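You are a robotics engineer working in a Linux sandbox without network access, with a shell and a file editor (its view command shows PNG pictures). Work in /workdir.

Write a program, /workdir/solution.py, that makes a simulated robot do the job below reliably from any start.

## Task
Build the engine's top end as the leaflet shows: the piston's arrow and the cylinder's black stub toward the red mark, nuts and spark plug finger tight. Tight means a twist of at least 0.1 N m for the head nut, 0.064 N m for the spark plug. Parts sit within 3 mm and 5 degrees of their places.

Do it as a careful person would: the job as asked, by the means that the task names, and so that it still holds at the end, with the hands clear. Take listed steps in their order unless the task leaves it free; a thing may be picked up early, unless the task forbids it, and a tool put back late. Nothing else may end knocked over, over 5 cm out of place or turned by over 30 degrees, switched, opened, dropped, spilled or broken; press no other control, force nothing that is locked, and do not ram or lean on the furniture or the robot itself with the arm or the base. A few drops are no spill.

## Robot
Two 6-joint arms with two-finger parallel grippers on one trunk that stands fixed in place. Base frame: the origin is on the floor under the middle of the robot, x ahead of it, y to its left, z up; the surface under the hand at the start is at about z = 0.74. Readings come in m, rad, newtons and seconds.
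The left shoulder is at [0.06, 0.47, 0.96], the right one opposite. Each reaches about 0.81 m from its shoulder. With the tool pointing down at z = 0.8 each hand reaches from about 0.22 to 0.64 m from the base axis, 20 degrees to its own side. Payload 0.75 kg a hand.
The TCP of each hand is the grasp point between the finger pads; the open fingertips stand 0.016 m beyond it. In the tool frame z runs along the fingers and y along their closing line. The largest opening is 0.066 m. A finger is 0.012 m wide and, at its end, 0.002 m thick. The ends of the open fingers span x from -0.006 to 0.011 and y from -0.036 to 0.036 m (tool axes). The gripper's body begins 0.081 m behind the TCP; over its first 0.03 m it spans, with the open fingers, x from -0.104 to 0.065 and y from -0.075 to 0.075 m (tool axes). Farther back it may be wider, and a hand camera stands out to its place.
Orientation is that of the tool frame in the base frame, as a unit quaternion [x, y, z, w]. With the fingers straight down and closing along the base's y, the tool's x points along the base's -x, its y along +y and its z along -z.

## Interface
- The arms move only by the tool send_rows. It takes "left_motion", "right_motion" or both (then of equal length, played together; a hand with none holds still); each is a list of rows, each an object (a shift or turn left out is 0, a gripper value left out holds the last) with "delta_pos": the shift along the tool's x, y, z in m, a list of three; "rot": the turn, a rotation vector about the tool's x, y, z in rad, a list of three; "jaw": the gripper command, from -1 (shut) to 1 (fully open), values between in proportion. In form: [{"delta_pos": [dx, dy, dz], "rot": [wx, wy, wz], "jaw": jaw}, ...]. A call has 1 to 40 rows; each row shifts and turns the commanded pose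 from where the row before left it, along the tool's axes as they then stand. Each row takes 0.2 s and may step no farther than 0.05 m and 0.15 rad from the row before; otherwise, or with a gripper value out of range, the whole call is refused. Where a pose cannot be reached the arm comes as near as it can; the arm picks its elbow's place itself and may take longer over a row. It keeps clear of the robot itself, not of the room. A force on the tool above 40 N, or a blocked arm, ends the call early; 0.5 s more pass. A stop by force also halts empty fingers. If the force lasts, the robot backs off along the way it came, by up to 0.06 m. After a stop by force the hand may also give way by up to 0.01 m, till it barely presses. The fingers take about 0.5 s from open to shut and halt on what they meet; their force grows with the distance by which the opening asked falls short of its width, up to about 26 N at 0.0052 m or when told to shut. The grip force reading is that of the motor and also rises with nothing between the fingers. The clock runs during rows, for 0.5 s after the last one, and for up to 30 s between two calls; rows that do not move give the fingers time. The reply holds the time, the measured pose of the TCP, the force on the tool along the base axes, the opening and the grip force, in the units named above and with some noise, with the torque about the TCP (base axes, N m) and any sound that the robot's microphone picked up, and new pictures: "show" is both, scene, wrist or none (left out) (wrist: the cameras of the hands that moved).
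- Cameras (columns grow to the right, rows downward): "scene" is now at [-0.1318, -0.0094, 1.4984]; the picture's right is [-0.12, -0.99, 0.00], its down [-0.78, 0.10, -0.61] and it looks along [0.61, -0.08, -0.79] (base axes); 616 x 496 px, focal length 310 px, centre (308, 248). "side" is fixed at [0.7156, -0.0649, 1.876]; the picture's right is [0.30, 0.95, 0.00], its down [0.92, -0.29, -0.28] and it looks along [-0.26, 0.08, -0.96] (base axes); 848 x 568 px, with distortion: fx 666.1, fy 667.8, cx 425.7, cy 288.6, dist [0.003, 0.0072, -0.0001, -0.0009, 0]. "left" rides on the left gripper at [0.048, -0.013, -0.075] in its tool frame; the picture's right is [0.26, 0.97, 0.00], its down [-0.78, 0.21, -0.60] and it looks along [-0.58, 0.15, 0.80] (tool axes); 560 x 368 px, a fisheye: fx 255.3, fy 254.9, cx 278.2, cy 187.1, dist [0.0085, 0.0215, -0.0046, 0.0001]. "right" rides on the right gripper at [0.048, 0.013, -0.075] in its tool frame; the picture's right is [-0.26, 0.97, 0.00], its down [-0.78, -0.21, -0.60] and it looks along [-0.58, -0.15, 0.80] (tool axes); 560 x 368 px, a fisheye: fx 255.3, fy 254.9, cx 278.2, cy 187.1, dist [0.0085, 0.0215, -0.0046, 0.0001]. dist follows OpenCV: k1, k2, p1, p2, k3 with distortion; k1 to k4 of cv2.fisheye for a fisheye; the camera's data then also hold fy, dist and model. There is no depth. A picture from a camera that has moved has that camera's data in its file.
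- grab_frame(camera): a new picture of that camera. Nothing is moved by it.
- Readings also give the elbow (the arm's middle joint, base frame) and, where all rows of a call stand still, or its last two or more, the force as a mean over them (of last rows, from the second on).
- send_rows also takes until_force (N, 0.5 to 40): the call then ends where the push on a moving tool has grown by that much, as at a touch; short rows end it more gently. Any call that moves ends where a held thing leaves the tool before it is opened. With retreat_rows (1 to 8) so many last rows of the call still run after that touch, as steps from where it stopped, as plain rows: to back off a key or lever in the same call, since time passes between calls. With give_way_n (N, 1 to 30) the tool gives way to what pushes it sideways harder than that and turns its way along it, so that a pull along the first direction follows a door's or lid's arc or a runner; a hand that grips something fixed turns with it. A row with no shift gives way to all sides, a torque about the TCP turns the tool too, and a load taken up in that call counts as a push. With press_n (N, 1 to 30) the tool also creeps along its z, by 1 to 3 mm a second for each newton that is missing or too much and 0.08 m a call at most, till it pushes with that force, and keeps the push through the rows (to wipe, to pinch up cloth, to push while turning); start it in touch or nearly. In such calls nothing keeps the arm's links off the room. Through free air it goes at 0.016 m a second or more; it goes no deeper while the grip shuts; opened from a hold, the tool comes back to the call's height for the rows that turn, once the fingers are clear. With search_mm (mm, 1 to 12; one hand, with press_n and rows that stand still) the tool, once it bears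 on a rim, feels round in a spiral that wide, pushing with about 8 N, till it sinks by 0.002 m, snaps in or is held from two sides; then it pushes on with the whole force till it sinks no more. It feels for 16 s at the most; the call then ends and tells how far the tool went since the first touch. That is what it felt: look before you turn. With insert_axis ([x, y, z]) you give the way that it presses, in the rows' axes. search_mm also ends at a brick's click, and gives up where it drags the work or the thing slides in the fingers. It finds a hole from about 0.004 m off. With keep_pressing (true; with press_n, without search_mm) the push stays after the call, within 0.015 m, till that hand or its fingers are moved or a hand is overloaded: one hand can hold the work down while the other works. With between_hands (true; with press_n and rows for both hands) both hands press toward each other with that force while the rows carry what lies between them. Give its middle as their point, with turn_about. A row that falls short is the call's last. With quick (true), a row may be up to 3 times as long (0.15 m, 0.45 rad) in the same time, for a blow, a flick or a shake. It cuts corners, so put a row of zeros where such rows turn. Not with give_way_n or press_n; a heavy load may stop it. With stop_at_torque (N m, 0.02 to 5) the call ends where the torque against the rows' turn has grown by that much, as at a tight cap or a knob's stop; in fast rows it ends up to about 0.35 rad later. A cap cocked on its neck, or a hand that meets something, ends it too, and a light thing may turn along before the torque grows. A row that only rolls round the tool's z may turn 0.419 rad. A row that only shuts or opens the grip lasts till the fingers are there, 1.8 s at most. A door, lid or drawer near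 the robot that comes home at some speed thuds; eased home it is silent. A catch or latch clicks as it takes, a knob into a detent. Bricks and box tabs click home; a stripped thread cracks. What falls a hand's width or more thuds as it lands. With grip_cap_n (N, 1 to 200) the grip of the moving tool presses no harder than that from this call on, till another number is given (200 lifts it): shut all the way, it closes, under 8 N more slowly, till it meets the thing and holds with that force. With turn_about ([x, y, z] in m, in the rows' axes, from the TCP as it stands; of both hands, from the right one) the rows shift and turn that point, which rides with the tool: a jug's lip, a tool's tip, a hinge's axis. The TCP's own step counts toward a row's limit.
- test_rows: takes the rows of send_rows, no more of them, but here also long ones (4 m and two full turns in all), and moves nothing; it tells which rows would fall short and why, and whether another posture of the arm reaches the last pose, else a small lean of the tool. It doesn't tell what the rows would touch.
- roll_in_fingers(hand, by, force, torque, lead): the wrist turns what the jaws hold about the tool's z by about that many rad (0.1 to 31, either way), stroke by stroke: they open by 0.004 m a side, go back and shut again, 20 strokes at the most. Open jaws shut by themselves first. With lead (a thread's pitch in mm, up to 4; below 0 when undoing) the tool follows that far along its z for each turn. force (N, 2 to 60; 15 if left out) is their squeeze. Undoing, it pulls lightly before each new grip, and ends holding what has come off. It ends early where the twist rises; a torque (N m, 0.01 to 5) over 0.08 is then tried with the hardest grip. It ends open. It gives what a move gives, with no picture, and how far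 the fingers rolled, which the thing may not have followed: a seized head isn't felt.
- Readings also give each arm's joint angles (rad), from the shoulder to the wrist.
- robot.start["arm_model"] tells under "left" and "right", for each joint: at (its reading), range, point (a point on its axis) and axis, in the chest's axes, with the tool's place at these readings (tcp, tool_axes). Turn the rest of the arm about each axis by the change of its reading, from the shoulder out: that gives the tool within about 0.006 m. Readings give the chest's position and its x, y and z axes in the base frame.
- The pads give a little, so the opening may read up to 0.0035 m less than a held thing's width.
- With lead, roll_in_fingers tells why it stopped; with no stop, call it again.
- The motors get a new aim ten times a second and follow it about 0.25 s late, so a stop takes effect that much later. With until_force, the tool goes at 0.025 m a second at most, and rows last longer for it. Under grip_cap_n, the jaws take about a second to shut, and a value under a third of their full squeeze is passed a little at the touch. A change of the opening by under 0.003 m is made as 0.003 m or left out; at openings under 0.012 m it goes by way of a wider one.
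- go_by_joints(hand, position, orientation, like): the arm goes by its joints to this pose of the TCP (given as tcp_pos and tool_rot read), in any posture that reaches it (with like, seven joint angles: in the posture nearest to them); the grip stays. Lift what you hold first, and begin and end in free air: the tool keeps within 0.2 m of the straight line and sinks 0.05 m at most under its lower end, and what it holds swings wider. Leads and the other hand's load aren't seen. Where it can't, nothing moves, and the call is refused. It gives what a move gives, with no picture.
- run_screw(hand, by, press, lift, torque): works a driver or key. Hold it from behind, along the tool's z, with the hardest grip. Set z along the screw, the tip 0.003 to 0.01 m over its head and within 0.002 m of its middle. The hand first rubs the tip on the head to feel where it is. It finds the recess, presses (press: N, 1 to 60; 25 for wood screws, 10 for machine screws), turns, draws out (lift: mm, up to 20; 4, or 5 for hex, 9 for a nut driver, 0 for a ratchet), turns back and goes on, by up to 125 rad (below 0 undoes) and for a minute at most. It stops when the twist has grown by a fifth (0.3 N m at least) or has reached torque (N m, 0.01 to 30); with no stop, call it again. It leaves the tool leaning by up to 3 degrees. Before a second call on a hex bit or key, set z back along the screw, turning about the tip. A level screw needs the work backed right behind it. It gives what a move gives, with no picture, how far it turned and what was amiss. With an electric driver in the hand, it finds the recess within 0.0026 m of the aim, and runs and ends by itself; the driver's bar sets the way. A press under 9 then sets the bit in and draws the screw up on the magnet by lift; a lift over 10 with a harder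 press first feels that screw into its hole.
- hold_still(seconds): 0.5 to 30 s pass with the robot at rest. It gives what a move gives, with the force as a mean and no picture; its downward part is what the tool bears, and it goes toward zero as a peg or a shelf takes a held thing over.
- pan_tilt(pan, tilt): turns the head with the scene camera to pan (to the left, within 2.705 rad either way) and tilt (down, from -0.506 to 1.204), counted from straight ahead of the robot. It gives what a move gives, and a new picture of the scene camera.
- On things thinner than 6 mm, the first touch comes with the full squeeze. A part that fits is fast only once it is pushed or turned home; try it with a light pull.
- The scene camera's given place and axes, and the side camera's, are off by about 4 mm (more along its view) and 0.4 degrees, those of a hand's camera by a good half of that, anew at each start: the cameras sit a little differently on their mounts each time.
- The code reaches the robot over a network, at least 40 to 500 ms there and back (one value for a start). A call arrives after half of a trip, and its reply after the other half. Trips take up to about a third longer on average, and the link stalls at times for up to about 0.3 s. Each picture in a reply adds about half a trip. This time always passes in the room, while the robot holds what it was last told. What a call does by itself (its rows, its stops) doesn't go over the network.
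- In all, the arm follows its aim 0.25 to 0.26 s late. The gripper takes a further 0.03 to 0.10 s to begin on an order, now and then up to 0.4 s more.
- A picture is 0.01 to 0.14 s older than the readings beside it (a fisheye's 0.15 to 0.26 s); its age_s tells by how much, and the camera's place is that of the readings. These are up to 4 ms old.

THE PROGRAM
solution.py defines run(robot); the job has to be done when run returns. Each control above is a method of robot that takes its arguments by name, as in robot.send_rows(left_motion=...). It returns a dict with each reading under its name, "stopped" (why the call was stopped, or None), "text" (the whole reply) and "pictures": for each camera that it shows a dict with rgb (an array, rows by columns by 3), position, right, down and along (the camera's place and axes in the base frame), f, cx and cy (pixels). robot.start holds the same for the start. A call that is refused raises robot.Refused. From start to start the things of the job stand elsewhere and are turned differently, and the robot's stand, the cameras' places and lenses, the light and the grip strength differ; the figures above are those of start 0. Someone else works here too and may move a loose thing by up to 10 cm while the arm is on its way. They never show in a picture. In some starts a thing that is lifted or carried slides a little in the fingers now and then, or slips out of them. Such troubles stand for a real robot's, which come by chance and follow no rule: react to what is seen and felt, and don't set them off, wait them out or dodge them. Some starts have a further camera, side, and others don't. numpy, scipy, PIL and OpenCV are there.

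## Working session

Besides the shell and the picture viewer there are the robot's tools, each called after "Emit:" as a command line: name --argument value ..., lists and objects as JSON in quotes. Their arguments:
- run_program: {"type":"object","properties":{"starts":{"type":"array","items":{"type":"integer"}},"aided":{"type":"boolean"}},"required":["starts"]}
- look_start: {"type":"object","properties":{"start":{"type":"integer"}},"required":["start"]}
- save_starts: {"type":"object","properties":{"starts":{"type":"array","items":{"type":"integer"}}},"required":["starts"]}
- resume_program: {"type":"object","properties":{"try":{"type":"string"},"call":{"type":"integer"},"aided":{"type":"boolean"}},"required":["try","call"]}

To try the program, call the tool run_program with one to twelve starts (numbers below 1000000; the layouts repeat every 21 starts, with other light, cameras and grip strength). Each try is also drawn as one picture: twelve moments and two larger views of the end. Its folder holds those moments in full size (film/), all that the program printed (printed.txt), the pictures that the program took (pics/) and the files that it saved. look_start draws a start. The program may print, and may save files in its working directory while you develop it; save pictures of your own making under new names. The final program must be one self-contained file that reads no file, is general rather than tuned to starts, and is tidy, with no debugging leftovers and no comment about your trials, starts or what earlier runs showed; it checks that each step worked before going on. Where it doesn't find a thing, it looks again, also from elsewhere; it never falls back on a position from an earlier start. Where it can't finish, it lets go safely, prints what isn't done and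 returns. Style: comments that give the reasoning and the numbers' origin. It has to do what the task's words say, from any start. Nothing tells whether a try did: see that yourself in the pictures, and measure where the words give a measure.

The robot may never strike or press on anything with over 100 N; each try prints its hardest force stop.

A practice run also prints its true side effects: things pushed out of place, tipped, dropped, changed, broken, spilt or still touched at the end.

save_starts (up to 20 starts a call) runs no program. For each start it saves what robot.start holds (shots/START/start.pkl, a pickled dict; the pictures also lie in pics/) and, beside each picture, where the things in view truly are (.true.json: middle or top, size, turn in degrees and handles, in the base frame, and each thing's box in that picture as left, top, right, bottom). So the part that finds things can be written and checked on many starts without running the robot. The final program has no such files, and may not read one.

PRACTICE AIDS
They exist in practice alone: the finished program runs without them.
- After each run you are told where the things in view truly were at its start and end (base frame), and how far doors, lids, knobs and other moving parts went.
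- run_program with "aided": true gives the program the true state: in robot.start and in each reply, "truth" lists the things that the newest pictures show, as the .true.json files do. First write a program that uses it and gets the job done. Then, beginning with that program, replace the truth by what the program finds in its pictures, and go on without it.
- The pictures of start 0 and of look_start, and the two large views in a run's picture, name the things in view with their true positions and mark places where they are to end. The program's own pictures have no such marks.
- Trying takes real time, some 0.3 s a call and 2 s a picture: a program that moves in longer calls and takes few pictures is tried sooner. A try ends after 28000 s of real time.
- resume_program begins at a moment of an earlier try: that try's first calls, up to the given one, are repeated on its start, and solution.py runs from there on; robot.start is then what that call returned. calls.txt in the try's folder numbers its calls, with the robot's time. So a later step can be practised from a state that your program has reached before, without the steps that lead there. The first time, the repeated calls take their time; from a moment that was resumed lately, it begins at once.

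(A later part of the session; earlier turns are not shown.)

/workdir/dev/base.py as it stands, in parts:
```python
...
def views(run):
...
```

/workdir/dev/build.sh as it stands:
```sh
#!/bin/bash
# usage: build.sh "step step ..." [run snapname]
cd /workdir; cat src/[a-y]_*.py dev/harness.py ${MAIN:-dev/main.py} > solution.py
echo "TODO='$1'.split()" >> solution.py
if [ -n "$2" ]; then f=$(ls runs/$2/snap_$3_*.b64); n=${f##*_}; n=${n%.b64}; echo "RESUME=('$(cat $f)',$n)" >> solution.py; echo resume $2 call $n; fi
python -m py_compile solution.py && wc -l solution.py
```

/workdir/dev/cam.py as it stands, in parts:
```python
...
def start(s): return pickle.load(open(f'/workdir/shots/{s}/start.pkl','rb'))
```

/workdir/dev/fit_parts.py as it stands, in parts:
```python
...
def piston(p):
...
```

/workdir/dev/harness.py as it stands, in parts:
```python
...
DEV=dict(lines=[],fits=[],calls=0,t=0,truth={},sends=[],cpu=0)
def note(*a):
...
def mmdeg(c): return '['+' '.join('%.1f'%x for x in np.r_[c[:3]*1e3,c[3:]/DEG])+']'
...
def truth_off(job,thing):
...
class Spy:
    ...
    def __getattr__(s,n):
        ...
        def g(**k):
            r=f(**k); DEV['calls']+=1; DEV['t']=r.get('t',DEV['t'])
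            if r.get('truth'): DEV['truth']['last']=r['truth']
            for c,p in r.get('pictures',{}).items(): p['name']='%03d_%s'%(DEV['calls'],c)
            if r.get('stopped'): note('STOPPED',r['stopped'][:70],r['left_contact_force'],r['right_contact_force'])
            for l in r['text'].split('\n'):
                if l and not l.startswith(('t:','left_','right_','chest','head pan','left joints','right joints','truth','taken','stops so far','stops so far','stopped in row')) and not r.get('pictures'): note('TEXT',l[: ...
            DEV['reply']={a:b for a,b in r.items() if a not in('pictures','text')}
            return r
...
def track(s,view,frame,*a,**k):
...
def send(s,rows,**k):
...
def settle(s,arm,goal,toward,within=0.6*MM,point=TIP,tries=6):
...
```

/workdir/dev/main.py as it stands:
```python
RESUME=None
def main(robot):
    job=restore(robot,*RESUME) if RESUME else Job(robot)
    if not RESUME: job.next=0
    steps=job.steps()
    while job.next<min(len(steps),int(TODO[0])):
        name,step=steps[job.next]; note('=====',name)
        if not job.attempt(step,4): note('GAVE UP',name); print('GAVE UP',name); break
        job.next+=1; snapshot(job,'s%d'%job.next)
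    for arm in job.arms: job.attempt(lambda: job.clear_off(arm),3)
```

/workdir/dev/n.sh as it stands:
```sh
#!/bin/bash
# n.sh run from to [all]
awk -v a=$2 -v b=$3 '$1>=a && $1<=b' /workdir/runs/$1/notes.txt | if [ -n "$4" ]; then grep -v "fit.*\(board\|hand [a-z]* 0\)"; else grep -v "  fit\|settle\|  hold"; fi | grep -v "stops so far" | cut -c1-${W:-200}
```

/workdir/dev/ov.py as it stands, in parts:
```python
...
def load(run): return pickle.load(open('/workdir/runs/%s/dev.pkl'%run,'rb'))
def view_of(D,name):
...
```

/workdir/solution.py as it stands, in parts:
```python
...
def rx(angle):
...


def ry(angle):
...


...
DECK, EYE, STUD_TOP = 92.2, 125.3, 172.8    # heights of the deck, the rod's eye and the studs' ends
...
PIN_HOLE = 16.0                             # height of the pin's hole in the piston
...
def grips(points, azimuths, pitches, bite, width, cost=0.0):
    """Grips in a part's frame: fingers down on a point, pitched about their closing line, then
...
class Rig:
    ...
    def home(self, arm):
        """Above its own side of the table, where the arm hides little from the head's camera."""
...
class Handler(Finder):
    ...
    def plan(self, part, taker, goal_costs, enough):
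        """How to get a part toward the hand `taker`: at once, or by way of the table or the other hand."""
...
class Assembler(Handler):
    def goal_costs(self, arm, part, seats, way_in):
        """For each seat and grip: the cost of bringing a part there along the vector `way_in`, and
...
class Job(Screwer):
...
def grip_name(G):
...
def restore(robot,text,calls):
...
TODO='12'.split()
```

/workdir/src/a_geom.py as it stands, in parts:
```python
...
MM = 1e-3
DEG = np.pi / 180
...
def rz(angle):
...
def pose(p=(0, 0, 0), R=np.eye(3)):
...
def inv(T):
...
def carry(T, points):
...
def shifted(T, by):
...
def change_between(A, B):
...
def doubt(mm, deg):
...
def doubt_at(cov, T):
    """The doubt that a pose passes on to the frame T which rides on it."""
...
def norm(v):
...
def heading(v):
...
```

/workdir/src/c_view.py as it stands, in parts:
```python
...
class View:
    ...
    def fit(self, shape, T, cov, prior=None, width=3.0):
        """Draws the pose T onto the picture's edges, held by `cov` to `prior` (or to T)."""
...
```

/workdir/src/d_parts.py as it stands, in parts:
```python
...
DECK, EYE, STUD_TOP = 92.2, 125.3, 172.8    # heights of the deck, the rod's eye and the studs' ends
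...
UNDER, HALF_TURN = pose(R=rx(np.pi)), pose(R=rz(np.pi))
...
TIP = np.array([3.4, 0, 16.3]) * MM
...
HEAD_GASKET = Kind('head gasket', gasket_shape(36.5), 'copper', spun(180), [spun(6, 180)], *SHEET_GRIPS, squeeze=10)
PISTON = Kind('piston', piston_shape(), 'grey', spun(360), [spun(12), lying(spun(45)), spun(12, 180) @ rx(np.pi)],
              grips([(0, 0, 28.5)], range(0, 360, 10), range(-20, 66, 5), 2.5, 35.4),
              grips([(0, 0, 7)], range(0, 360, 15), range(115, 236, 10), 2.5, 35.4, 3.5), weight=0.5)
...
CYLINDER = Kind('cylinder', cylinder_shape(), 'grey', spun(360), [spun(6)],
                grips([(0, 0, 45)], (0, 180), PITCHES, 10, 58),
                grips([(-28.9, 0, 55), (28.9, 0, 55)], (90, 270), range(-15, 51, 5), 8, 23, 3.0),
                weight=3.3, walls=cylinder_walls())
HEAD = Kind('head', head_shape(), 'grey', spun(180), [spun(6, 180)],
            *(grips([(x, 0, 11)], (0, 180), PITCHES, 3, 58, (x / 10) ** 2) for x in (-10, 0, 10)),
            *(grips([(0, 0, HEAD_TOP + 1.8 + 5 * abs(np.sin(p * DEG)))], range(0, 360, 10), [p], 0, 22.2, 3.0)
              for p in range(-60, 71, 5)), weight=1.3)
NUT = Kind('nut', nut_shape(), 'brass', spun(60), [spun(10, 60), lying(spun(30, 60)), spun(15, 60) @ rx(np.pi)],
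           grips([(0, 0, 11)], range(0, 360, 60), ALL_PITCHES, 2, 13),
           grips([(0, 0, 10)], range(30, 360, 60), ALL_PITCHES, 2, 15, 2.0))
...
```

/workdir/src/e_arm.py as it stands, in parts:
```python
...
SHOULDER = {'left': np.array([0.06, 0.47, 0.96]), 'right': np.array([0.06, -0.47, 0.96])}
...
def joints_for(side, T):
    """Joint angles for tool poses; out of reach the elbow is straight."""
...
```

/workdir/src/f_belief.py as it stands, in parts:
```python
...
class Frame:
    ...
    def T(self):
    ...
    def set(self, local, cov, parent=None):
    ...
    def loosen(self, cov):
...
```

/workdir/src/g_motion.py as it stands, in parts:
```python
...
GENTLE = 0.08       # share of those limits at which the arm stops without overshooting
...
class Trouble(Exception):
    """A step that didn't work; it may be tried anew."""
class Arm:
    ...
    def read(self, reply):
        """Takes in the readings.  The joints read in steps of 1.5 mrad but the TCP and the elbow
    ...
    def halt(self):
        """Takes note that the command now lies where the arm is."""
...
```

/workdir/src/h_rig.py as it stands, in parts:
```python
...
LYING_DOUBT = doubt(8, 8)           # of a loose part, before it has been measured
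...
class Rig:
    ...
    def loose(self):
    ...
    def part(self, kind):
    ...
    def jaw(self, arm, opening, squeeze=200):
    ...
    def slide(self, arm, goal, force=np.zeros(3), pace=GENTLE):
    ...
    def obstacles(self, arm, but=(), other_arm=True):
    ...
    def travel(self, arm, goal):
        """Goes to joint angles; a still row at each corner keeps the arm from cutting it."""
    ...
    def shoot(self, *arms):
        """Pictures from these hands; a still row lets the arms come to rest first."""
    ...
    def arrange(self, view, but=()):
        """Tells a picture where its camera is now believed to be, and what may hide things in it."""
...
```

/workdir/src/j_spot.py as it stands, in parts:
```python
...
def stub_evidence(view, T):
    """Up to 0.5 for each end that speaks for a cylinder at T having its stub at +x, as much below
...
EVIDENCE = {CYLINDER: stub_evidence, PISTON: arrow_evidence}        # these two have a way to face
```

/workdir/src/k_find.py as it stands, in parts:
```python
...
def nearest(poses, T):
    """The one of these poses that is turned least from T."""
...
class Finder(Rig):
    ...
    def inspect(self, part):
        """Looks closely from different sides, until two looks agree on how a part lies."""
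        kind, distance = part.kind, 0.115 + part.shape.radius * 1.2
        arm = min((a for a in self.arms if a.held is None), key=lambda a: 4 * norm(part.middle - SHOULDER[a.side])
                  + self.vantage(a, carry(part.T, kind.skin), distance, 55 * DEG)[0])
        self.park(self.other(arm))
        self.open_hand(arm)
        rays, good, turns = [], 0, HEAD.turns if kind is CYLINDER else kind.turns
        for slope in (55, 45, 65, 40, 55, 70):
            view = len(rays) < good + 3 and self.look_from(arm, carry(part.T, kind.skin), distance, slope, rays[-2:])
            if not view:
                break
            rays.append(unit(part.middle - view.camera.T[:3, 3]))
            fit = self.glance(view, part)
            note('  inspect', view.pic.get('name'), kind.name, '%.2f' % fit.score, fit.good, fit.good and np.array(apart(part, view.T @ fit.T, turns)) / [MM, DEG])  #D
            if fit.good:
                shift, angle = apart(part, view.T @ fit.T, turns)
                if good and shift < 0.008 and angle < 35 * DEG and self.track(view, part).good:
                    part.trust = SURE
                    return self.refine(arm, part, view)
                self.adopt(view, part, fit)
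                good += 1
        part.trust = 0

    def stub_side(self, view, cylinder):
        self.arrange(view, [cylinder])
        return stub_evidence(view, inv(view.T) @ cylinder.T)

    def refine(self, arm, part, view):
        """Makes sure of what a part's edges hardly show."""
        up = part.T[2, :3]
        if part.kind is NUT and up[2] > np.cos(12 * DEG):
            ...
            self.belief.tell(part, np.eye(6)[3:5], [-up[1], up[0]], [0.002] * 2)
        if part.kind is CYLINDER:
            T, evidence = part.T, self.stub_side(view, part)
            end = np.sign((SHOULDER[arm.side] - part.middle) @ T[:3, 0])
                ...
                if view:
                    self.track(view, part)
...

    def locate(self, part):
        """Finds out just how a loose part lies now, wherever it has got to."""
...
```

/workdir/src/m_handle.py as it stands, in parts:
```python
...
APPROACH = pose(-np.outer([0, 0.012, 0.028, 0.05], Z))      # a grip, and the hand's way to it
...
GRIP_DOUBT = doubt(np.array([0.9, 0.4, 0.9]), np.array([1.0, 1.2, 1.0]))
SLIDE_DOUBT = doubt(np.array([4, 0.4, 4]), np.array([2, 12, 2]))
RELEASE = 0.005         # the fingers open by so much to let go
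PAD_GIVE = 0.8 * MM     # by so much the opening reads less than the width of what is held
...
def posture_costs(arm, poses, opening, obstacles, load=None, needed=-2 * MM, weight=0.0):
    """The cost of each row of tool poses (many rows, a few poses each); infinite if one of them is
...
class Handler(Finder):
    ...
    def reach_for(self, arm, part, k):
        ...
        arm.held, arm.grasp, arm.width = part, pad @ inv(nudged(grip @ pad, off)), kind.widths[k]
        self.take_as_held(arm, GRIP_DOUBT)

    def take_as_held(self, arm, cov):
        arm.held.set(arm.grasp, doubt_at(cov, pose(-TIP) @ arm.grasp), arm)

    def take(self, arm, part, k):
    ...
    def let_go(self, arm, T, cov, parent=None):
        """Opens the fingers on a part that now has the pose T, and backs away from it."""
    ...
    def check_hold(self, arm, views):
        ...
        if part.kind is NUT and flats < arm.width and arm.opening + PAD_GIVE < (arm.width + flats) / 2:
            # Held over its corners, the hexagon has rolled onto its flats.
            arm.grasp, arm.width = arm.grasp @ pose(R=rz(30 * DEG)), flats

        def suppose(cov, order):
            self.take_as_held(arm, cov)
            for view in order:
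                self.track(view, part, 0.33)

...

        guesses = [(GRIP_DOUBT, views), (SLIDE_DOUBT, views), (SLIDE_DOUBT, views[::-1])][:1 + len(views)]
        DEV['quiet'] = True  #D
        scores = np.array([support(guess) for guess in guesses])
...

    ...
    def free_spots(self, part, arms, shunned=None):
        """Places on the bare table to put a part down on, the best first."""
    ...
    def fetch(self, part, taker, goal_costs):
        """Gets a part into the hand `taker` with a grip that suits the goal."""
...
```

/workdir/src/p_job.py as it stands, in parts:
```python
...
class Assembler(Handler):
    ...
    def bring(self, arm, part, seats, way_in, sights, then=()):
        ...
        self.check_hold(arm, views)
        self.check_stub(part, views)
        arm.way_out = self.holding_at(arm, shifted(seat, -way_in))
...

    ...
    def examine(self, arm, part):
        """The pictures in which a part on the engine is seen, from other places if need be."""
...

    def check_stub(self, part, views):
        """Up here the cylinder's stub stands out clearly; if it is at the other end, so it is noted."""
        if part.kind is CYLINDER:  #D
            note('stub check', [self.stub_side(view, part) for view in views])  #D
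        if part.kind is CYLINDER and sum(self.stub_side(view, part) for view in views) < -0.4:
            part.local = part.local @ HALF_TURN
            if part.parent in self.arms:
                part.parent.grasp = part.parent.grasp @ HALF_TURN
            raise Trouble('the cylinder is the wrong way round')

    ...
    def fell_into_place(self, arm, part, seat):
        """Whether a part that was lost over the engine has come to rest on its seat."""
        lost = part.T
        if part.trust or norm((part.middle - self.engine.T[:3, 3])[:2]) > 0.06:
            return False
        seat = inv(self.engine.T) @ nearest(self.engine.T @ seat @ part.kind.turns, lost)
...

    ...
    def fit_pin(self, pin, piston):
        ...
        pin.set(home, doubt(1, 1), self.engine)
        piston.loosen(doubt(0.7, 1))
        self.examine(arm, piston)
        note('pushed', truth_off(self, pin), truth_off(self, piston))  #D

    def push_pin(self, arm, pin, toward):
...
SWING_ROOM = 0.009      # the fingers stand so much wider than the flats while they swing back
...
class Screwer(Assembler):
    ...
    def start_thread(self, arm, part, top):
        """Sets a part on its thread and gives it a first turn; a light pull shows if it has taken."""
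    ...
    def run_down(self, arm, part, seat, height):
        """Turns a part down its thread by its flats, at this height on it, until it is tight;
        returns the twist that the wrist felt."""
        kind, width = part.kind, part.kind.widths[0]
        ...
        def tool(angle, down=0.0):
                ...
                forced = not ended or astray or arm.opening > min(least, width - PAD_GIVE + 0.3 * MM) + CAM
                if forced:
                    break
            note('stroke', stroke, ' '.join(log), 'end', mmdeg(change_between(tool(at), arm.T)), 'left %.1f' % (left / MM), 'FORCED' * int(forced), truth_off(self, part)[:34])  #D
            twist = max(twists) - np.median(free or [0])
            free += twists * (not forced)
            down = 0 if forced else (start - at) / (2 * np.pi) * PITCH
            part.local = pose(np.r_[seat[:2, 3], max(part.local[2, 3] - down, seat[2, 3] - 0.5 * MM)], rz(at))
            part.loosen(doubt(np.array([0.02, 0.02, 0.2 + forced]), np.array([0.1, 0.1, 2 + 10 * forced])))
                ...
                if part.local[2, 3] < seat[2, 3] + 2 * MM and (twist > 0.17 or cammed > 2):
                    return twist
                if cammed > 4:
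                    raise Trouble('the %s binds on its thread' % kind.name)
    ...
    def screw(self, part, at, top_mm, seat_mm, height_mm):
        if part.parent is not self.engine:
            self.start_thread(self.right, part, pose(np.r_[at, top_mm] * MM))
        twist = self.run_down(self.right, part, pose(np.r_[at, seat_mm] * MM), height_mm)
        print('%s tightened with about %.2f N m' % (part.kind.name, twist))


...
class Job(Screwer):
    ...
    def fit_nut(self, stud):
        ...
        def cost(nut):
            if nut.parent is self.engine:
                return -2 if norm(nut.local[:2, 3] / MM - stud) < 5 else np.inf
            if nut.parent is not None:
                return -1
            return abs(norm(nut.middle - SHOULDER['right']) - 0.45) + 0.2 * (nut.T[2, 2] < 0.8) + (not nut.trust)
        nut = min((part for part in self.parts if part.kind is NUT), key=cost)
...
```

View /workdir/view/a.png

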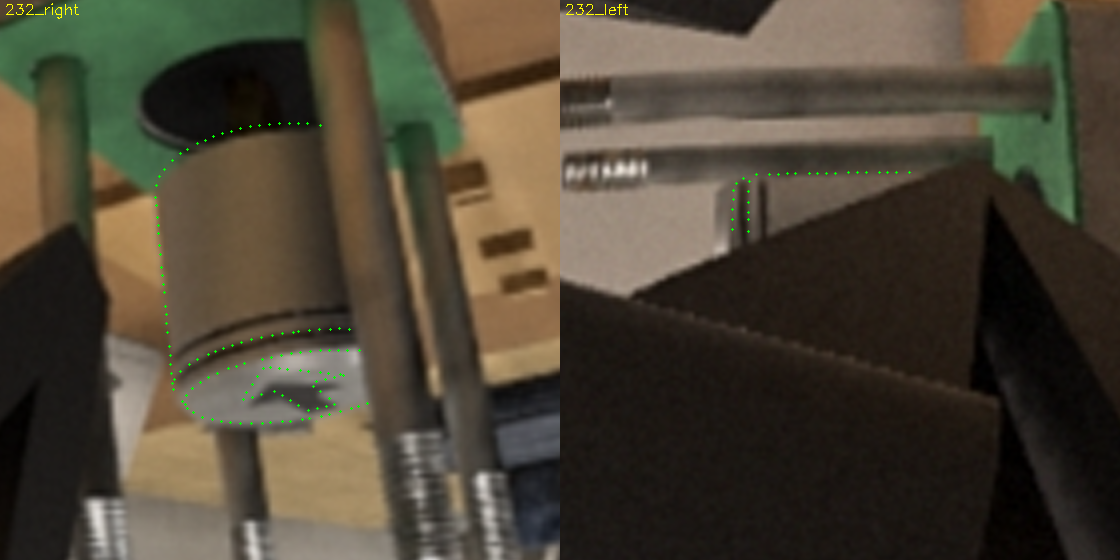

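```bash
cd /workdir; python - <<'E'
def sub(f,a,b,n=1):
    s=open('src/'+f).read(); assert s.count(a)>=1,(f,a); assert n!=1 or s.count(a)==1,(f,a,s.count(a)); open('src/'+f,'w').write(s.replace(a,b))
sub('k_find.py',"""    def stub_side(self, view, cylinder):
        self.arrange(view, [cylinder])
        return stub_evidence(view, inv(view.T) @ cylinder.T)
""","""    def facing(self, view, part):
        \"\"\"Above 0 if a part faces the way that it is believed to, and below if it is turned round.\"\"\"
        self.arrange(view, [part])
        return EVIDENCE[part.kind](view, inv(view.T) @ part.T)
""")
sub('k_find.py',"self.stub_side(view, part)","self.facing(view, part)",2)
sub('k_find.py',"HEAD.turns if kind is CYLINDER else kind.turns","HEAD.turns if kind in EVIDENCE else kind.turns")
sub('k_find.py',"""        if part.kind is CYLINDER:
            T, evidence""","""        if part.kind is PISTON and self.facing(view, part) < -0.2:
            part.set(part.T @ HALF_TURN, doubt(0.7, 2))
        if part.kind is CYLINDER:
            T, evidence""")
sub('p_job.py','''    def check_stub(self, part, views):
        """Up here the cylinder's stub stands out clearly; if it is at the other end, so it is noted."""
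        if part.kind is CYLINDER:  #D
            note('stub check', [self.stub_side(view, part) for view in views])  #D
        if part.kind is CYLINDER and sum(self.stub_side(view, part) for view in views) < -0.4:
''','''    def check_facing(self, part, views):
        """Up here the stub and the arrow show clearly; if one points the other way, so it is noted."""
        if part.kind in EVIDENCE:  #D
            note('facing check', [self.facing(view, part) for view in views])  #D
        if part.kind in EVIDENCE and sum(self.facing(view, part) for view in views) < -0.4:
''')
sub('p_job.py',"raise Trouble('the cylinder is the wrong way round')","raise Trouble('the %s is the wrong way round' % part.kind.name)")
sub('p_job.py',"self.check_stub(","self.check_facing(",2)
sub('p_job.py','''        piston.loosen(doubt(0.7, 1))
        self.examine(arm, piston)
        note('pushed', truth_off(self, pin), truth_off(self, piston))  #D
''','''        # A pin that had missed the rod's eye would have lifted the piston out of this pose.
        piston.loosen(doubt(0.7, 1))
        seen = self.examine(arm, piston)
        note('pushed', truth_off(self, pin), truth_off(self, piston))  #D
        if not seen:
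            raise Trouble("the piston isn't to be seen on its rod")
''')
sub('p_job.py','''            if forced:
                    break
''' .replace('            if forced:\n                    break','                if forced:\n                    break'),'''                if forced:
                    break
            if least < width - 0.0035:
                part.set(part.T, LYING_DOUBT)
                part.trust, arm.way_out = 0, tool(at) @ APPROACH[-1]
                raise Trouble("the %s isn't on its thread" % kind.name)
''')
sub('p_job.py','''        if part.parent is not self.engine:
            self.start_thread(self.right, part, pose(np.r_[at, top_mm] * MM))
        twist = self.run_down(self.right, part, pose(np.r_[at, seat_mm] * MM), height_mm)
        print('%s tightened with about %.2f N m' % (part.kind.name, twist))
''','''        # Fingers that slid off in the pull have left the part where it should be.
        started = pose(np.r_[at, top_mm - 2] * MM, rz(heading((inv(self.engine.T) @ part.T)[:3, 0])))
        if part.parent is not self.engine and not self.fell_into_place(self.right, part, started):
            self.start_thread(self.right, part, pose(np.r_[at, top_mm] * MM))
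        self.run_down(self.right, part, pose(np.r_[at, seat_mm] * MM), height_mm)
''')
sub('p_job.py','''until it is tight;
        returns the twist that the wrist felt."""''','''until it is tight."""''')
sub('p_job.py',"                    return twist\n","                    return\n")
sub('p_job.py','''            if nut.parent is self.engine:
                return -2 if norm(nut.local[:2, 3] / MM - stud) < 5 else np.inf
            if nut.parent is not None:
                return -1
''','''            here = norm(carry(inv(self.engine.T), nut.middle)[:2] / MM - stud) < 15
            if nut.parent is self.engine:
                return -2 if here else np.inf
            if nut.parent is not None or here:
                return -1
''')
E
grep -n "least < width" -B6 -A6 src/p_job.py
```

```text
386-                twists.append(arm.torque @ arm.T[:3, 2] / arm.T[2, 2])
387-                log.append('%.1f/%.2f' % (arm.opening / MM, twists[-1]))  #D
388-                astray = norm(change_between(tool(at), arm.T)[:2]) > 4 * MM
389-                forced = not ended or astray or arm.opening > min(least, width - PAD_GIVE + 0.3 * MM) + CAM
390-                if forced:
391-                    break
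392:            if least < width - 0.0035:
393-                part.set(part.T, LYING_DOUBT)
394-                part.trust, arm.way_out = 0, tool(at) @ APPROACH[-1]
395-                raise Trouble("the %s isn't on its thread" % kind.name)
396-            note('stroke', stroke, ' '.join(log), 'end', mmdeg(change_between(tool(at), arm.T)), 'left %.1f' % (left / MM), 'FORCED' * int(forced), truth_off(self, part)[:34])  #D
397-            twist = max(twists) - np.median(free or [0])
398-            free += twists * (not forced)
```

```bash
cd /workdir; python - <<'E'
def sub(f,a,b,n=1):
    s=open(f).read(); assert s.count(a)>=1,(f,a); assert n!=1 or s.count(a)==1,(f,a,s.count(a)); open(f,'w').write(s.replace(a,b))
sub('src/p_job.py','''            if least < width - 0.0035:
                part.set(part.T, LYING_DOUBT)
''','''            if least < width - 0.004:
                self.jaw(arm, width + SWING_ROOM)
                part.set(shifted(part.T, -part.local[2, 3] * Z), LYING_DOUBT)
''')
sub('src/p_job.py','''        lost = part.T
        if part.trust or norm((part.middle - self.engine.T[:3, 3])[:2]) > 0.06:
''','''        lost, place = part.T, carry(inv(self.engine.T), part.middle)
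        if part.trust or norm(place[:2]) > 0.06 or place[2] < DECK * MM:
''')
sub('dev/main.py','''    if not RESUME: job.next=0
''','''    if not RESUME: job.next=0
    if len(TODO)>1: globals()[TODO[1]](job)
''')
open('dev/main.py','a').write('''
def later(job):
    for a in job.arms: a.read(job.robot.start); a.halt(); a.way_out=None
def lost_piston(job):
    later(job); p=job.part(PISTON); p.set(pose((0.44,-0.17,0.8)),LYING_DOUBT); p.trust=0
def lost_nut(job):
    later(job); a=job.right; p=min((p for p in job.parts if p.kind is NUT and p.parent is None),key=lambda p:-99 if not any(norm(t['centre']-p.middle)<0.02 for t in DEV['truth']['last']) else 0)
    p.set(pose(carry(a.T,TIP)-0.009*Z,rz(heading(a.T[:3,1])+np.pi/2)),LYING_DOUBT); p.trust=0; a.way_out=a.T@APPROACH[-1]
''')
E
dev/build.sh 7 018_start38 s6
```

```text
resume 018_start38 call 406
2710 solution.py
```

Emit:
resume_program --try "018_start38" --call 406 --aided true

```text
start 38: the program ran to its end; ended at 1412 s after 125 calls; force stops 3, the hardest at 40 N; side effects: none; picture: runs/019_start38/film.png
truly, at the start (base frame, m): piston middle [0.427, -0.085, 0.757], turned 19.0 degrees; wrist pin middle [0.491, 0.146, 0.766], turned -85.0 degrees; green base gasket middle [0.479, 0.265, 0.763], turned -85.0 degrees; finned cylinder middle [0.692, 0.206, 0.767], turned 90.0 degrees; copper head gasket middle [0.579, -0.229, 0.763], turned -92.0 degrees; cylinder head middle [0.76, -0.252, 0.758], turned -117.0 degrees; head nut middle [0.466, -0.227, 0.748], turned -114.0 degrees; head nut middle [0.516, -0.12, 0.756], turned -93.0 degrees; head nut middle [0.403, -0.35, 0.748], turned 13.0 degrees; head nut middle [0.385, -0.142, 0.748], turned -104.0 degrees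; spark plug middle [0.689, -0.26, 0.758], turned 55.0 degrees; piston parts board middle [0.538, 0.21, 0.752], turned -85.0 degrees
truly, at the end (base frame, m): piston middle [0.563, -0.045, 0.866], turned -91.0 degrees; wrist pin middle [0.563, -0.045, 0.865], turned -90.0 degrees; green base gasket middle [0.562, -0.045, 0.833], turned -91.0 degrees; finned cylinder middle [0.563, -0.051, 0.86], turned -91.0 degrees; copper head gasket middle [0.563, -0.045, 0.888], turned 89.0 degrees; cylinder head middle [0.563, -0.045, 0.9], turned -91.0 degrees; head nut middle [0.466, -0.227, 0.748], turned -114.0 degrees; head nut middle [0.516, -0.12, 0.756], turned -93.0 degrees; head nut middle [0.403, -0.35, 0.748], turned 13.0 degrees; head nut middle [0.385, -0.142, 0.748], turned -104.0 degrees; spark plug middle [0.689, -0.26, 0.758], turned 55.0 degrees; piston parts board middle [0.533, 0.21, 0.752], turned -85.0 degrees; head parts board middle [0.632, -0.291, 0.753], turned -92.0 degrees
trouble: the head doesn't go in
 531 1412 END cpu 95.78
```

```bash
cd /workdir; W=230 dev/n.sh 019_start38 400 540 | grep -v "settle"; grep -c . runs/019_start38/notes.txt
```

```text
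 407 1017 ===== the head
 410 1027   spotted 410_right nut 0.60 TRUE [  96. -179.    8.] yaw -104.0/7 tilt 0/7 est-true [ 3.1 -3.1  9.6]
 430 1072   spotted 430_right head 0.54 TRUE [205. 197.  18.] yaw -117.0/63 tilt 9/8 est-true [ 2.9 -1.7 -2.5]
 430 1072   spotted 430_right plug 0.54 TRUE [213. 126.  18.] yaw 54.0/146 tilt 90/91 est-true [ 1.9 -2.  -2.1]
 432 1076   inspect 432_right head 0.45 True [2.17  1.557]
 434 1081   inspect 434_right head 0.54 True [0.96 0.32]
 434 1081 plan head direct 12.22 1.733 [inf, 8.6] -> 12.22 right False TRUE [205. 196.  18.] yaw -117.0/63 tilt 9/9 est-true [ 1.  -1.9 -0.9]
 444 1107 grip head right at[ 0.  0. 21.] az-30 p60 width 0.0212 off [0.2 0.1 0.8 0.1 0.6 -0.0] [-0.7 0.2 0.7 -0.2 0.6 -0.2] TRUE [205. 196.  18.] yaw -131.0/63 tilt 9/9 est-true [ 1.1 -1.6 -0.9]
 447 1113 bring head 0.6524
 455 1144 align [0.5 -0.2 0.6 -1.6 0.1 2.0] TRUE [ -0.  -2. 188.] yaw -102.0/92 tilt 1/2 est-true [2.2 0.3 0.2]
 456 1150 enter head (0, 0) short 8.71 [0.9 -1.8 0.7 -1.1 -0.6 0.2] TRUE [ -0.  -1. 184.] yaw -103.0/90 tilt 0/1 est-true [2.9 0.6 0.2]
 459 1157 align [0.4 0.1 -0.4 -0.9 0.3 1.5] TRUE [ -0.  -2. 187.] yaw -103.0/91 tilt 1/1 est-true [2.  0.3 0.1]
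 460 1163 enter head (0, 0) short 8.711 [1.5 -1.3 0.7 -1.2 -0.4 0.3] TRUE [ -0.  -1. 184.] yaw -104.0/90 tilt 0/1 est-true [2.4 1.2 0.2]
 465 1179 align [-1.7 -0.8 -1.6 -1.4 0.6 -0.7] TRUE [  2.  -1. 186.] yaw -105.0/89 tilt 1/2 est-true [ 2.7  0.2 -0.1]
 467 1187 align [-0.2 -0.4 -0.4 0.2 -0.5 0.5] TRUE [  1.  -1. 187.] yaw -104.0/90 tilt 2/0 est-true [2.6 0.4 0.1]
 468 1193 enter head (0, 0.9) short 9.157 [0.4 -2.7 1.2 -1.0 -0.5 0.2] TRUE [ -0.  -0. 185.] yaw -104.0/90 tilt 1/1 est-true [ 2.8  0.1 -0.3]
 474 1212 align [-0.6 0.4 -0.3 -0.8 0.1 -0.1] TRUE [  1.  -4. 187.] yaw -105.0/90 tilt 2/1 est-true [2.8 0.2 0.3]
 475 1218 enter head (0, -0.9) short 8.636 [-0.1 0.6 0.6 -0.8 -0.1 -0.2] TRUE [ -0.  -3. 185.] yaw -105.0/90 tilt 1/1 est-true [ 2.5 -0.3 -0.8]
 478 1225 align [-0.8 -0.5 0.1 -0.0 0.1 -0.3] TRUE [ -0.  -2. 188.] yaw -105.0/89 tilt 2/0 est-true [ 2.7 -0.1 -0.3]
 480 1234 align [-0.5 0.0 0.2 -0.4 0.8 -0.4] TRUE [ -1.  -3. 187.] yaw -104.0/89 tilt 2/1 est-true [ 3.2 -0.7  0.7]
 481 1240 enter head (0.9, 0) short 9.489 [2.1 -1.7 1.5 -1.0 -0.2 -0.2] TRUE [ -2.  -1. 185.] yaw -104.0/90 tilt 1/1 est-true [ 2.8 -0.2  0. ]
 484 1247 align [0.6 -0.3 0.5 -0.1 -0.2 1.0] TRUE [  1.  -2. 188.] yaw -104.0/91 tilt 2/0 est-true [2.5 0.4 0. ]
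 485 1253 enter head (-0.9, 0) short 8.788 [0.3 -2.9 0.8 -1.1 -0.3 0.0] TRUE [ -0.  -0. 184.] yaw -105.0/90 tilt 1/1 est-true [ 3.  -0.1  0.3]
 486 1256 TROUBLE the head doesn't go in
 488 1259 bring head 0.555
 495 1284 align [-0.7 -0.3 0.8 -0.5 1.1 -0.1] TRUE [  1.  -2. 188.] yaw -103.0/90 tilt 1/1 est-true [2.4 0.2 0.3]
 498 1297 align [0.3 0.1 -1.7 -0.7 -1.9 -0.8] TRUE [ -0.  -2. 186.] yaw -102.0/89 tilt 3/2 est-true [ 2.1 -0.3 -0.1]
 499 1304 enter head (0, 0) short 8.442 [0.9 -0.4 0.4 -0.5 -0.6 -0.3] TRUE [ -1.  -2. 184.] yaw -101.0/90 tilt 0/1 est-true [ 2.6 -0.6 -0. ]
 505 1323 align [-0.7 0.1 -0.2 0.3 0.2 1.3] TRUE [ -0.  -2. 187.] yaw -100.0/91 tilt 1/0 est-true [ 2.2 -1.   0.4]
 506 1329 enter head (0, 0) short 8.204 [0.8 -2.4 0.2 -0.5 -0.4 -0.2] TRUE [ -1.  -0. 184.] yaw -101.0/90 tilt 0/1 est-true [ 2.6 -0.6 -0.2]
 511 1344 align [-2.0 2.3 -1.4 1.1 2.9 0.6] TRUE [ -0.  -1. 187.] yaw -101.0/90 tilt 1/3 est-true [ 0.  -1.8 -0.8]
 516 1366 align [2.1 -1.3 0.3 -0.5 -2.9 -7.1] TRUE [ -2.  -0. 188.] yaw -101.0/83 tilt 3/3 est-true [ 2.3 -0.8 -0.2]
 518 1376 align [0.1 0.7 -0.7 -0.0 -0.1 -4.2] TRUE [ -1.  -1. 187.] yaw -94.0/86 tilt 0/0 est-true [ 1.4 -1.3 -0.1]
 520 1383 enter head (0, 0.9) short -1.026 [0.6 -0.5 -9.0 0.0 0.2 0.1] TRUE [ -2.  -1. 175.] yaw -90.0/90 tilt 0/0 est-true [ 1.8 -1.7 -0.5]
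 521 1389 advance F 0 0 0 [1.1 -0.2 1.8 -0.1 0.1 -0.2]
 522 1390 advance F 0 0 0 [1.0 -0.3 1.4 -0.1 0.1 -0.2]
 523 1391 advance F 0 0 0 [1.0 -0.3 1.3 -0.1 0.1 -0.2]
 524 1392 advance F 3 0 0 [1.0 -0.5 1.1 -0.1 -0.0 -0.3]
 525 1393 sunk [1.1 -0.6 -0.2 0.0 -0.2 0.1] TRUE [ -2.  -1. 160.] yaw -90.0/90 tilt 0/0 est-true [ 1.8 -1.3 -0.8]
 529 1403 placed [-0.1 -0.2 0.1 -0.1 -0.3 -1.1] TRUE [ -1.  -1. 160.] yaw -91.0/89 tilt 0/0 est-true [ 1.4 -1.6 -0.6]
 529 1403 SNAP s7
 531 1412 END cpu 95.78
223
```

```bash
cd /workdir; W=150 dev/n.sh 019_start38 444 460 all | grep -v "settle\|hand \|engine"; OMP_NUM_THREADS=1 python dev/ov.py 019_start38 447 455 -w head -s 2.5 -r 110 -o -g 1.2
```

```text
 444 1107 grip head right at[ 0.  0. 21.] az-30 p60 width 0.0212 off [0.2 0.1 0.8 0.1 0.6 -0.0] [-0.7 0.2 0.7 -0.2 0.6 -0.2] TRUE [205. 196.  18.] yaw
 447 1113   fit 447_right head 0.30 n662 s5.9 BAD [0.2 0.8 -0.9 3.9 0.1 -4.4]
 447 1113   hold [0.166 0.271]  [0.0 0.0 0.0 0.0 0.0 0.0]
 447 1113 bring head 0.6524
 450 1124   fit 450_right head 0.19 n697 s1.6 BAD [-0.4 0.4 -0.1 1.2 0.6 -1.1]
 450 1124   fit 450_left head 0.48 n310 s2.8  [-0.3 -0.7 0.3 -0.8 -0.2 -2.5]
 450 1124   hold [0.341 0.431 0.447]  [-0.1 -0.5 0.3 -0.8 -0.2 -2.4]
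 455 1144   fit 455_right head 0.30 n655 s5.6 BAD [0.9 1.7 -0.8 3.7 -0.3 -3.9]
 455 1144   fit 455_left head 0.50 n315 s2.4  [0.4 -1.1 0.4 -2.3 -0.2 -0.7]
 455 1144   hold [0.339 0.344 0.347]  [0.4 -1.1 0.3 -2.2 -0.2 -0.7]
 455 1144 align [0.5 -0.2 0.6 -1.6 0.1 2.0] TRUE [ -0.  -2. 188.] yaw -102.0/92 tilt 1/2 est-true [2.2 0.3 0.2]
 456 1150 enter head (0, 0) short 8.71 [0.9 -1.8 0.7 -1.1 -0.6 0.2] TRUE [ -0.  -1. 184.] yaw -103.0/90 tilt 0/1 est-true [2.9 0.6 0.2]
 459 1157   fit 459_right head 0.30 n678 s2.4 BAD [0.4 0.7 -1.0 3.8 0.1 -2.8]
 459 1157   fit 459_left head 0.40 n318 s1.3  [0.5 -1.5 0.4 -2.9 -0.1 0.4]
 459 1157   hold [0.317 0.456 0.343] SLID [0.6 -1.4 0.4 -2.9 -0.1 0.4]
 459 1157 align [0.4 0.1 -0.4 -0.9 0.3 1.5] TRUE [ -0.  -2. 187.] yaw -103.0/91 tilt 1/1 est-true [2.  0.3 0.1]
 460 1163 enter head (0, 0) short 8.711 [1.5 -1.3 0.7 -1.2 -0.4 0.3] TRUE [ -0.  -1. 184.] yaw -104.0/90 tilt 0/1 est-true [2.4 1.2 0.2]
```

View /workdir/view/a.png

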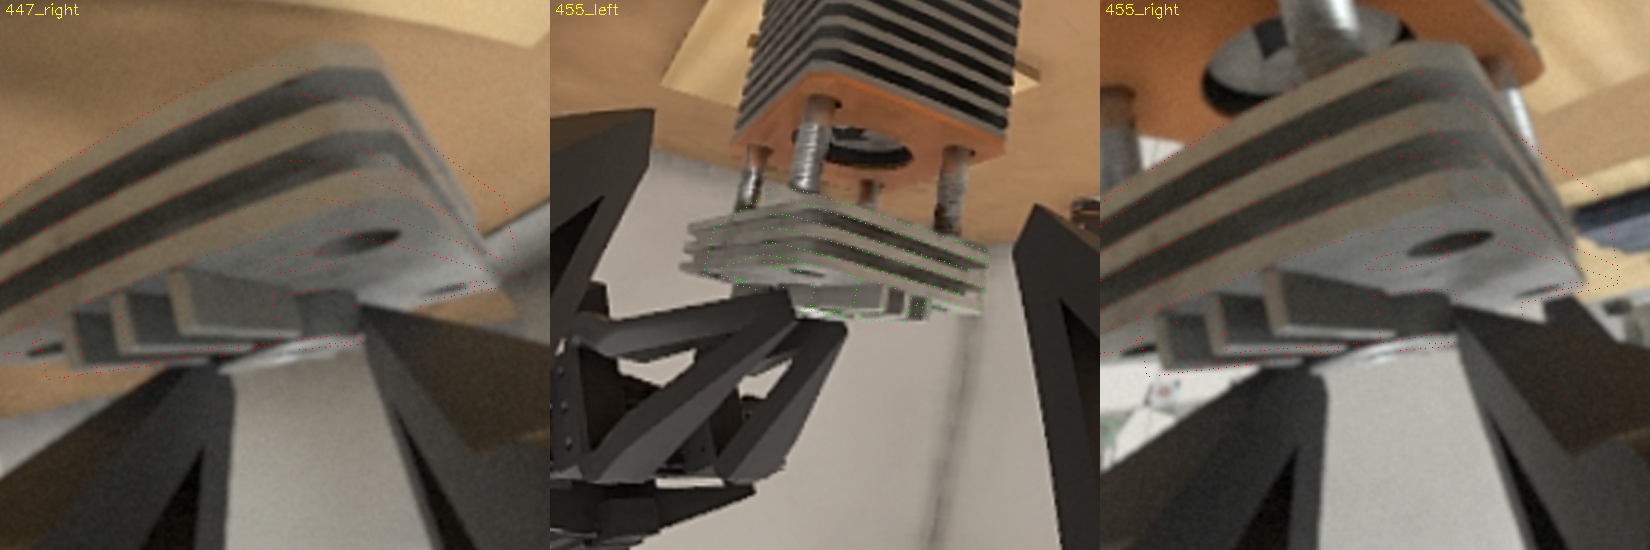

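```bash
cd /workdir; python - <<'E'
def sub(f,a,b,n=1):
    s=open(f).read(); assert s.count(a)>=1,(f,a); assert n!=1 or s.count(a)==1,(f,a,s.count(a)); open(f,'w').write(s.replace(a,b))
sub('src/m_handle.py','''        self.take_as_held(arm, GRIP_DOUBT)

    def take_as_held(self, arm, cov):
        arm.held.set(arm.grasp, doubt_at(cov, pose(-TIP) @ arm.grasp), arm)
''','''        part.set(arm.grasp, doubt_at(GRIP_DOUBT, pose(-TIP) @ arm.grasp), arm)
''')
sub('src/m_handle.py','''            self.take_as_held(arm, cov)
''','''            part.set(arm.grasp, cov, arm)
''')
sub('src/m_handle.py','''        guesses = [(GRIP_DOUBT, views), (SLIDE_DOUBT, views), (SLIDE_DOUBT, views[::-1])][:1 + len(views)]
''','''        firm, *loose = (doubt_at(cov, pose(-TIP) @ arm.grasp) for cov in (GRIP_DOUBT, SLIDE_DOUBT))
        if part.kind is HEAD and arm.width == flats:
            loose.append(firm + SPIN_DOUBT)
        guesses = [(firm, views)] + [(cov, order) for cov in loose for order in (views, views[::-1])[:len(views)]]
''')
sub('src/m_handle.py','''RELEASE = 0.005 ''','''SPIN_DOUBT = doubt(0, np.array([1, 1, 12]))        # the head may turn about the round boss it is held by
RELEASE = 0.005 ''')
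sub('src/m_handle.py',"flats","narrowest",5)
sub('src/m_handle.py',"rolled onto its narrowest","rolled onto its flats")
E
grep -n "narrowest" src/m_handle.py
cat > /tmp/t6.py <<'E'
exec(open('/workdir/dev/det.py').read())
D=load('019_start38')
for name in ['447_right','450_right','450_left','455_right','455_left']:
    f=[f for f in D['fits'] if f['pic']==name and f['what']=='head'][0]
    v=view_of(D,name); v.covers=[(eval(k),T) for k,T in f['covers'] if k]
    print(name,[(a,round(v.fit(HEAD.shape,f['prior']@pose(R=rz(a*DEG)),doubt(1.2,1.5),width=2.3).score,2)) for a in range(-24,5,3)])
E
OMP_NUM_THREADS=1 python /tmp/t6.py
```

```text
119:        part, narrowest = arm.held, arm.held.kind.widths.min()
120:        if part.kind is NUT and narrowest < arm.width and arm.opening + PAD_GIVE < (arm.width + narrowest) / 2:
122:            arm.grasp, arm.width = arm.grasp @ pose(R=rz(30 * DEG)), narrowest
139:        if part.kind is HEAD and arm.width == narrowest:
447_right [(-24, 0.25), (-21, 0.39), (-18, 0.5), (-15, 0.52), (-12, 0.52), (-9, 0.52), (-6, 0.41), (-3, 0.35), (0, 0.15), (3, 0.13)]
450_right [(-24, 0.23), (-21, 0.38), (-18, 0.52), (-15, 0.53), (-12, 0.53), (-9, 0.53), (-6, 0.43), (-3, 0.35), (0, 0.19), (3, 0.17)]
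450_left [(-24, 0.53), (-21, 0.6), (-18, 0.58), (-15, 0.59), (-12, 0.6), (-9, 0.59), (-6, 0.59), (-3, 0.53), (0, 0.48), (3, 0.47)]
455_right [(-24, 0.19), (-21, 0.42), (-18, 0.53), (-15, 0.54), (-12, 0.53), (-9, 0.54), (-6, 0.42), (-3, 0.37), (0, 0.18), (3, 0.16)]
455_left [(-24, 0.49), (-21, 0.58), (-18, 0.59), (-15, 0.59), (-12, 0.59), (-9, 0.57), (-6, 0.57), (-3, 0.5), (0, 0.49), (3, 0.48)]
```

```bash
cd /workdir; ls runs/016_start20/; dev/build.sh "4 lost_piston" 016_start20 s2; sed -i 's/^\(RESUME=(.*\),[0-9]*)$/\1,150)/' solution.py; OMP_NUM_THREADS=1 python - <<'E'
exec(open('/workdir/solution.py').read())
class R: pass
r=R(); r.start=pickle.load(open('/workdir/shots/20/start.pkl','rb')); r.send_rows=lambda **k: r.start
job=restore(r,*RESUME); j2=Job(r)
print(set(vars(j2))-set(vars(job)),set(vars(j2.left))-set(vars(job.left)),set(vars(j2.parts[0]))-set(vars(job.parts[0])),job.next,RESUME[1],TODO,[(p.kind.name,p.trust) for p in job.parts])
E
```

```text
calls.txt
dev.pkl
film
film.png
notes.txt
pics
printed.txt
snap_s1_47.b64
snap_s2_104.b64
solution.py
resume 016_start20 call 104
2711 solution.py
set() set() set() 2 150 ['4', 'lost_piston'] [('cylinder', 1), ('head', 1), ('base gasket', 2), ('head gasket', 2), ('piston', 2), ('plug', 2), ('pin', 2), ('nut', 2), ('nut', 2), ('nut', 2), ('nut', 2)]
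```

Emit:
resume_program --try "016_start20" --call 150 --aided true

```text
start 20: the program ran to its end; ended at 340 s after 1 calls; force stops 0; side effects: none; picture: runs/020_start20/film.png
truly, at the start (base frame, m): piston middle [0.622, -0.167, 0.757], turned 131.0 degrees; wrist pin middle [0.505, 0.143, 0.766], turned -90.0 degrees; green base gasket middle [0.502, 0.263, 0.763], turned -90.0 degrees; finned cylinder middle [0.663, 0.305, 0.776], turned -104.0 degrees; copper head gasket middle [0.474, -0.263, 0.763], turned -90.0 degrees; cylinder head middle [0.351, -0.465, 0.751], turned 158.0 degrees; head nut middle [0.392, -0.262, 0.748], turned 140.0 degrees; head nut middle [0.473, -0.137, 0.756], turned -47.0 degrees; head nut middle [0.467, -0.348, 0.758], turned 20.0 degrees; head nut middle [0.528, -0.03, 0.756], turned 169.0 degrees; spark plug middle [0.524, -0.452, 0.748], turned 104.0 degrees; head parts board middle [0.529, -0.323, 0.753], turned -90.0 degrees; piston parts board middle [0.557, 0.203, 0.752], turned -90.0 degrees
truly, at the end (base frame, m): piston middle [0.422, -0.151, 0.757], turned 110.0 degrees; wrist pin middle [0.505, 0.143, 0.766], turned -90.0 degrees; green base gasket middle [0.513, -0.094, 0.833], turned -90.0 degrees; finned cylinder middle [0.663, 0.305, 0.776], turned -104.0 degrees; copper head gasket middle [0.474, -0.263, 0.763], turned -90.0 degrees; cylinder head middle [0.351, -0.465, 0.751], turned 158.0 degrees; head nut middle [0.392, -0.262, 0.748], turned 140.0 degrees; head nut middle [0.473, -0.137, 0.756], turned -47.0 degrees; head nut middle [0.467, -0.348, 0.758], turned 20.0 degrees; head nut middle [0.528, -0.03, 0.756], turned 169.0 degrees; spark plug middle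 [0.524, -0.452, 0.748], turned 104.0 degrees; head parts board middle [0.529, -0.323, 0.753], turned -90.0 degrees; piston parts board middle [0.557, 0.203, 0.752], turned -90.0 degrees; folded blue t-shirt middle [0.53, 0.754, 0.769], turned -89.0 degrees; folded blue t-shirt middle [0.538, 0.745, 0.749], turned -91.0 degrees
EXC TypeError("'numpy.ndarray' object is not callable") at rows_along:1032 < travel:1242 < search:1694 < locate:1760 < fetch:2070 < bring:2115
 151  340 END cpu 0.7373
```

```bash
cd /workdir; sed -i 's/^    for a in job.arms: a.read(job.robot.start)/    for a in job.arms: vars(a).pop("play",0); vars(a).pop("lead",0); vars(a).pop("weight",0); a.read(job.robot.start)/' dev/main.py; dev/build.sh "4 lost_piston" 016_start20 s2; sed -i 's/^\(RESUME=(.*\),[0-9]*)$/\1,150)/' solution.py; OMP_NUM_THREADS=1 python - <<'E'
exec(open('/workdir/solution.py').read())
class R: pass
r=R(); r.start=pickle.load(open('/workdir/shots/20/start.pkl','rb')); r.send_rows=lambda **k: r.start
job=restore(r,*RESUME); j2=Job(r); lost_piston(job)
print(set(vars(job))-set(vars(j2)),set(vars(job.left))-set(vars(j2.left)),len(job.left.error))
homed=None
for a in job.arms: a.q=job.home(a)-a.bias; a._pose=None; a.halt()
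p=job.part(PISTON); p.trust=2
for T in (pose((0.422,-0.151,0.774),rz(110*DEG)@rx(np.pi)),pose((0.422,-0.171,0.758),rz(110*DEG)@ry(np.pi/2)@rz(0.5))):
    p.set(T,doubt(1,1))
    seat=pose((EYE - PIN_HOLE+4.5)*MM*Z); t0=time.time()
    gc=job.goal_costs(job.right,p,seat@p.kind.turns,-0.07*Z).min(0)+p.kind.costs
    pl=job.plan(p,job.right,gc,gc.min()+3); print(DEV['lines'][-1],time.time()-t0,pl.grip is not None and grip_name(p.kind.grips[pl.grip]),pl.place is not None and pl.place[2,:3])
E
```

```text
resume 016_start20 call 104
2711 solution.py
{'next', 'reply'} set() 18
 150    0 plan piston direct inf 1.663 [5.6, 3.6] -> 10.16 right (array([ 0.342, -0.145,  0.758]), -150)  5.0795738697052 at[-1.  1.  8.] az-45 p-125 [ 0.707 -0.707  0.   ]
 150    0 plan piston direct inf 1.663 [2.2, 0.3] -> 3.776 right (array([ 0.35, -0.12,  0.74]), 45)  2.6097962856292725 at[ 1. -1. 27.] az-50 p45 [0. 0. 1.]
```

Emit:
resume_program --try "016_start20" --call 150 --aided true

```text
start 20: the program ran to its end; ended at 718 s after 145 calls; force stops 0; side effects: none; picture: runs/021_start20/film.png
truly, at the start (base frame, m): piston middle [0.622, -0.167, 0.757], turned 131.0 degrees; wrist pin middle [0.505, 0.143, 0.766], turned -90.0 degrees; green base gasket middle [0.502, 0.263, 0.763], turned -90.0 degrees; finned cylinder middle [0.663, 0.305, 0.776], turned -104.0 degrees; copper head gasket middle [0.474, -0.263, 0.763], turned -90.0 degrees; cylinder head middle [0.351, -0.465, 0.751], turned 158.0 degrees; head nut middle [0.392, -0.262, 0.748], turned 140.0 degrees; head nut middle [0.473, -0.137, 0.756], turned -47.0 degrees; head nut middle [0.467, -0.348, 0.758], turned 20.0 degrees; head nut middle [0.528, -0.03, 0.756], turned 169.0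 degrees; spark plug middle [0.524, -0.452, 0.748], turned 104.0 degrees; head parts board middle [0.529, -0.323, 0.753], turned -90.0 degrees; piston parts board middle [0.557, 0.203, 0.752], turned -90.0 degrees
truly, at the end (base frame, m): piston middle [0.513, -0.095, 0.866], turned -91.0 degrees; wrist pin middle [0.513, -0.095, 0.865], turned -91.0 degrees; green base gasket middle [0.513, -0.094, 0.833], turned -90.0 degrees; finned cylinder middle [0.663, 0.305, 0.776], turned -104.0 degrees; copper head gasket middle [0.474, -0.263, 0.763], turned -90.0 degrees; cylinder head middle [0.351, -0.465, 0.751], turned 158.0 degrees; head nut middle [0.392, -0.262, 0.748], turned 140.0 degrees; head nut middle [0.473, -0.137, 0.756], turned -47.0 degrees; head nut middle [0.467, -0.348, 0.758], turned 20.0 degrees; head nut middle [0.528, -0.03, 0.756], turned 169.0 degrees; spark plug middle [0.524, -0.452, 0.748], turned 104.0 degrees; head parts board middle [0.529, -0.323, 0.753], turned -90.0 degrees; piston parts board middle [0.557, 0.203, 0.752], turned -90.0 degrees; folded blue t-shirt middle [0.53, 0.754, 0.769], turned -89.0 degrees; folded blue t-shirt middle [0.538, 0.745, 0.749], turned -91.0 degrees
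 295  718 END cpu 35.58
```

```bash
cd /workdir; cat >> dev/main.py <<'E'
def pinch(job):
    arm=job.right; part=job.part(HEAD_GASKET); kind=part.kind
    job.fetch(part,arm,kind.costs)
    spot=job.free_spots(part,[arm])[0]; T=pose(spot,rz(heading(spot-SHOULDER['right'])))
    T=nearest(T@kind.turns,part.T); note('spot',spot)
    job.travel(arm,joints_for('right',shifted(T,0.03*Z)@inv(part.local))); job.settle(arm,shifted(T,0.012*Z)@inv(part.local),-Z,2*MM,tries=3); job.let_go(arm,T,doubt(3,3))
    for pitch,force in ((0,2),(0,6),(20,4),(40,4),(20,0.5)):
        job.locate(part); note('lies',part.T[:3,3],truth_off(job,part))
        G=np.array([g[0] for g in grips([(0,0,0)],(0,180),[pitch],0,58)]); tools=part.T@G
        tools=shifted(tools,5*MM*np.sin(pitch*DEG)*Z)
        c=posture_costs(arm,shifted(tools,0.004*Z)[:,None]@APPROACH,0.066,job.obstacles(arm,[part])); k=c.argmin(); note('costs',c)
        if np.isinf(c[k]): continue
        job.jaw(arm,0.066); job.travel(arm,joints_for('right',shifted(tools[k],0.04*Z)))
        for h in (0.025,0.008):
            job.settle(arm,shifted(tools[k],h*Z),-Z,1*MM,tries=3); job.track(*job.shoot(arm),part,0.36)
            tools=shifted(part.T@G,5*MM*np.sin(pitch*DEG)*Z)
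        job.slide(arm,shifted(tools[k],-0.001*Z),-force*Z); note('down',mmdeg(change_between(tools[k],arm.T)))
        job.jaw(arm,0,10); job.send({arm:[{}]*2}); note('pinch',pitch,force,arm.opening,mmdeg(change_between(tools[k],arm.T)),job.reply['right_contact_force'])
        job.slide(arm,shifted(arm.T,0.025*Z)); job.shoot(arm); note('lifted',arm.opening,truth_off(job,part))
        job.slide(arm,shifted(tools[k],0.002*Z)); job.jaw(arm,0.066); job.slide(arm,shifted(tools[k],0.05*Z),pace=2*GENTLE)
        part.loosen(doubt(3,3))
E
ls runs/018_start56/ | grep s1_; dev/build.sh "0 pinch" 018_start56 s1
```

```text
snap_s1_55.b64
resume 018_start56 call 55
2732 solution.py
```

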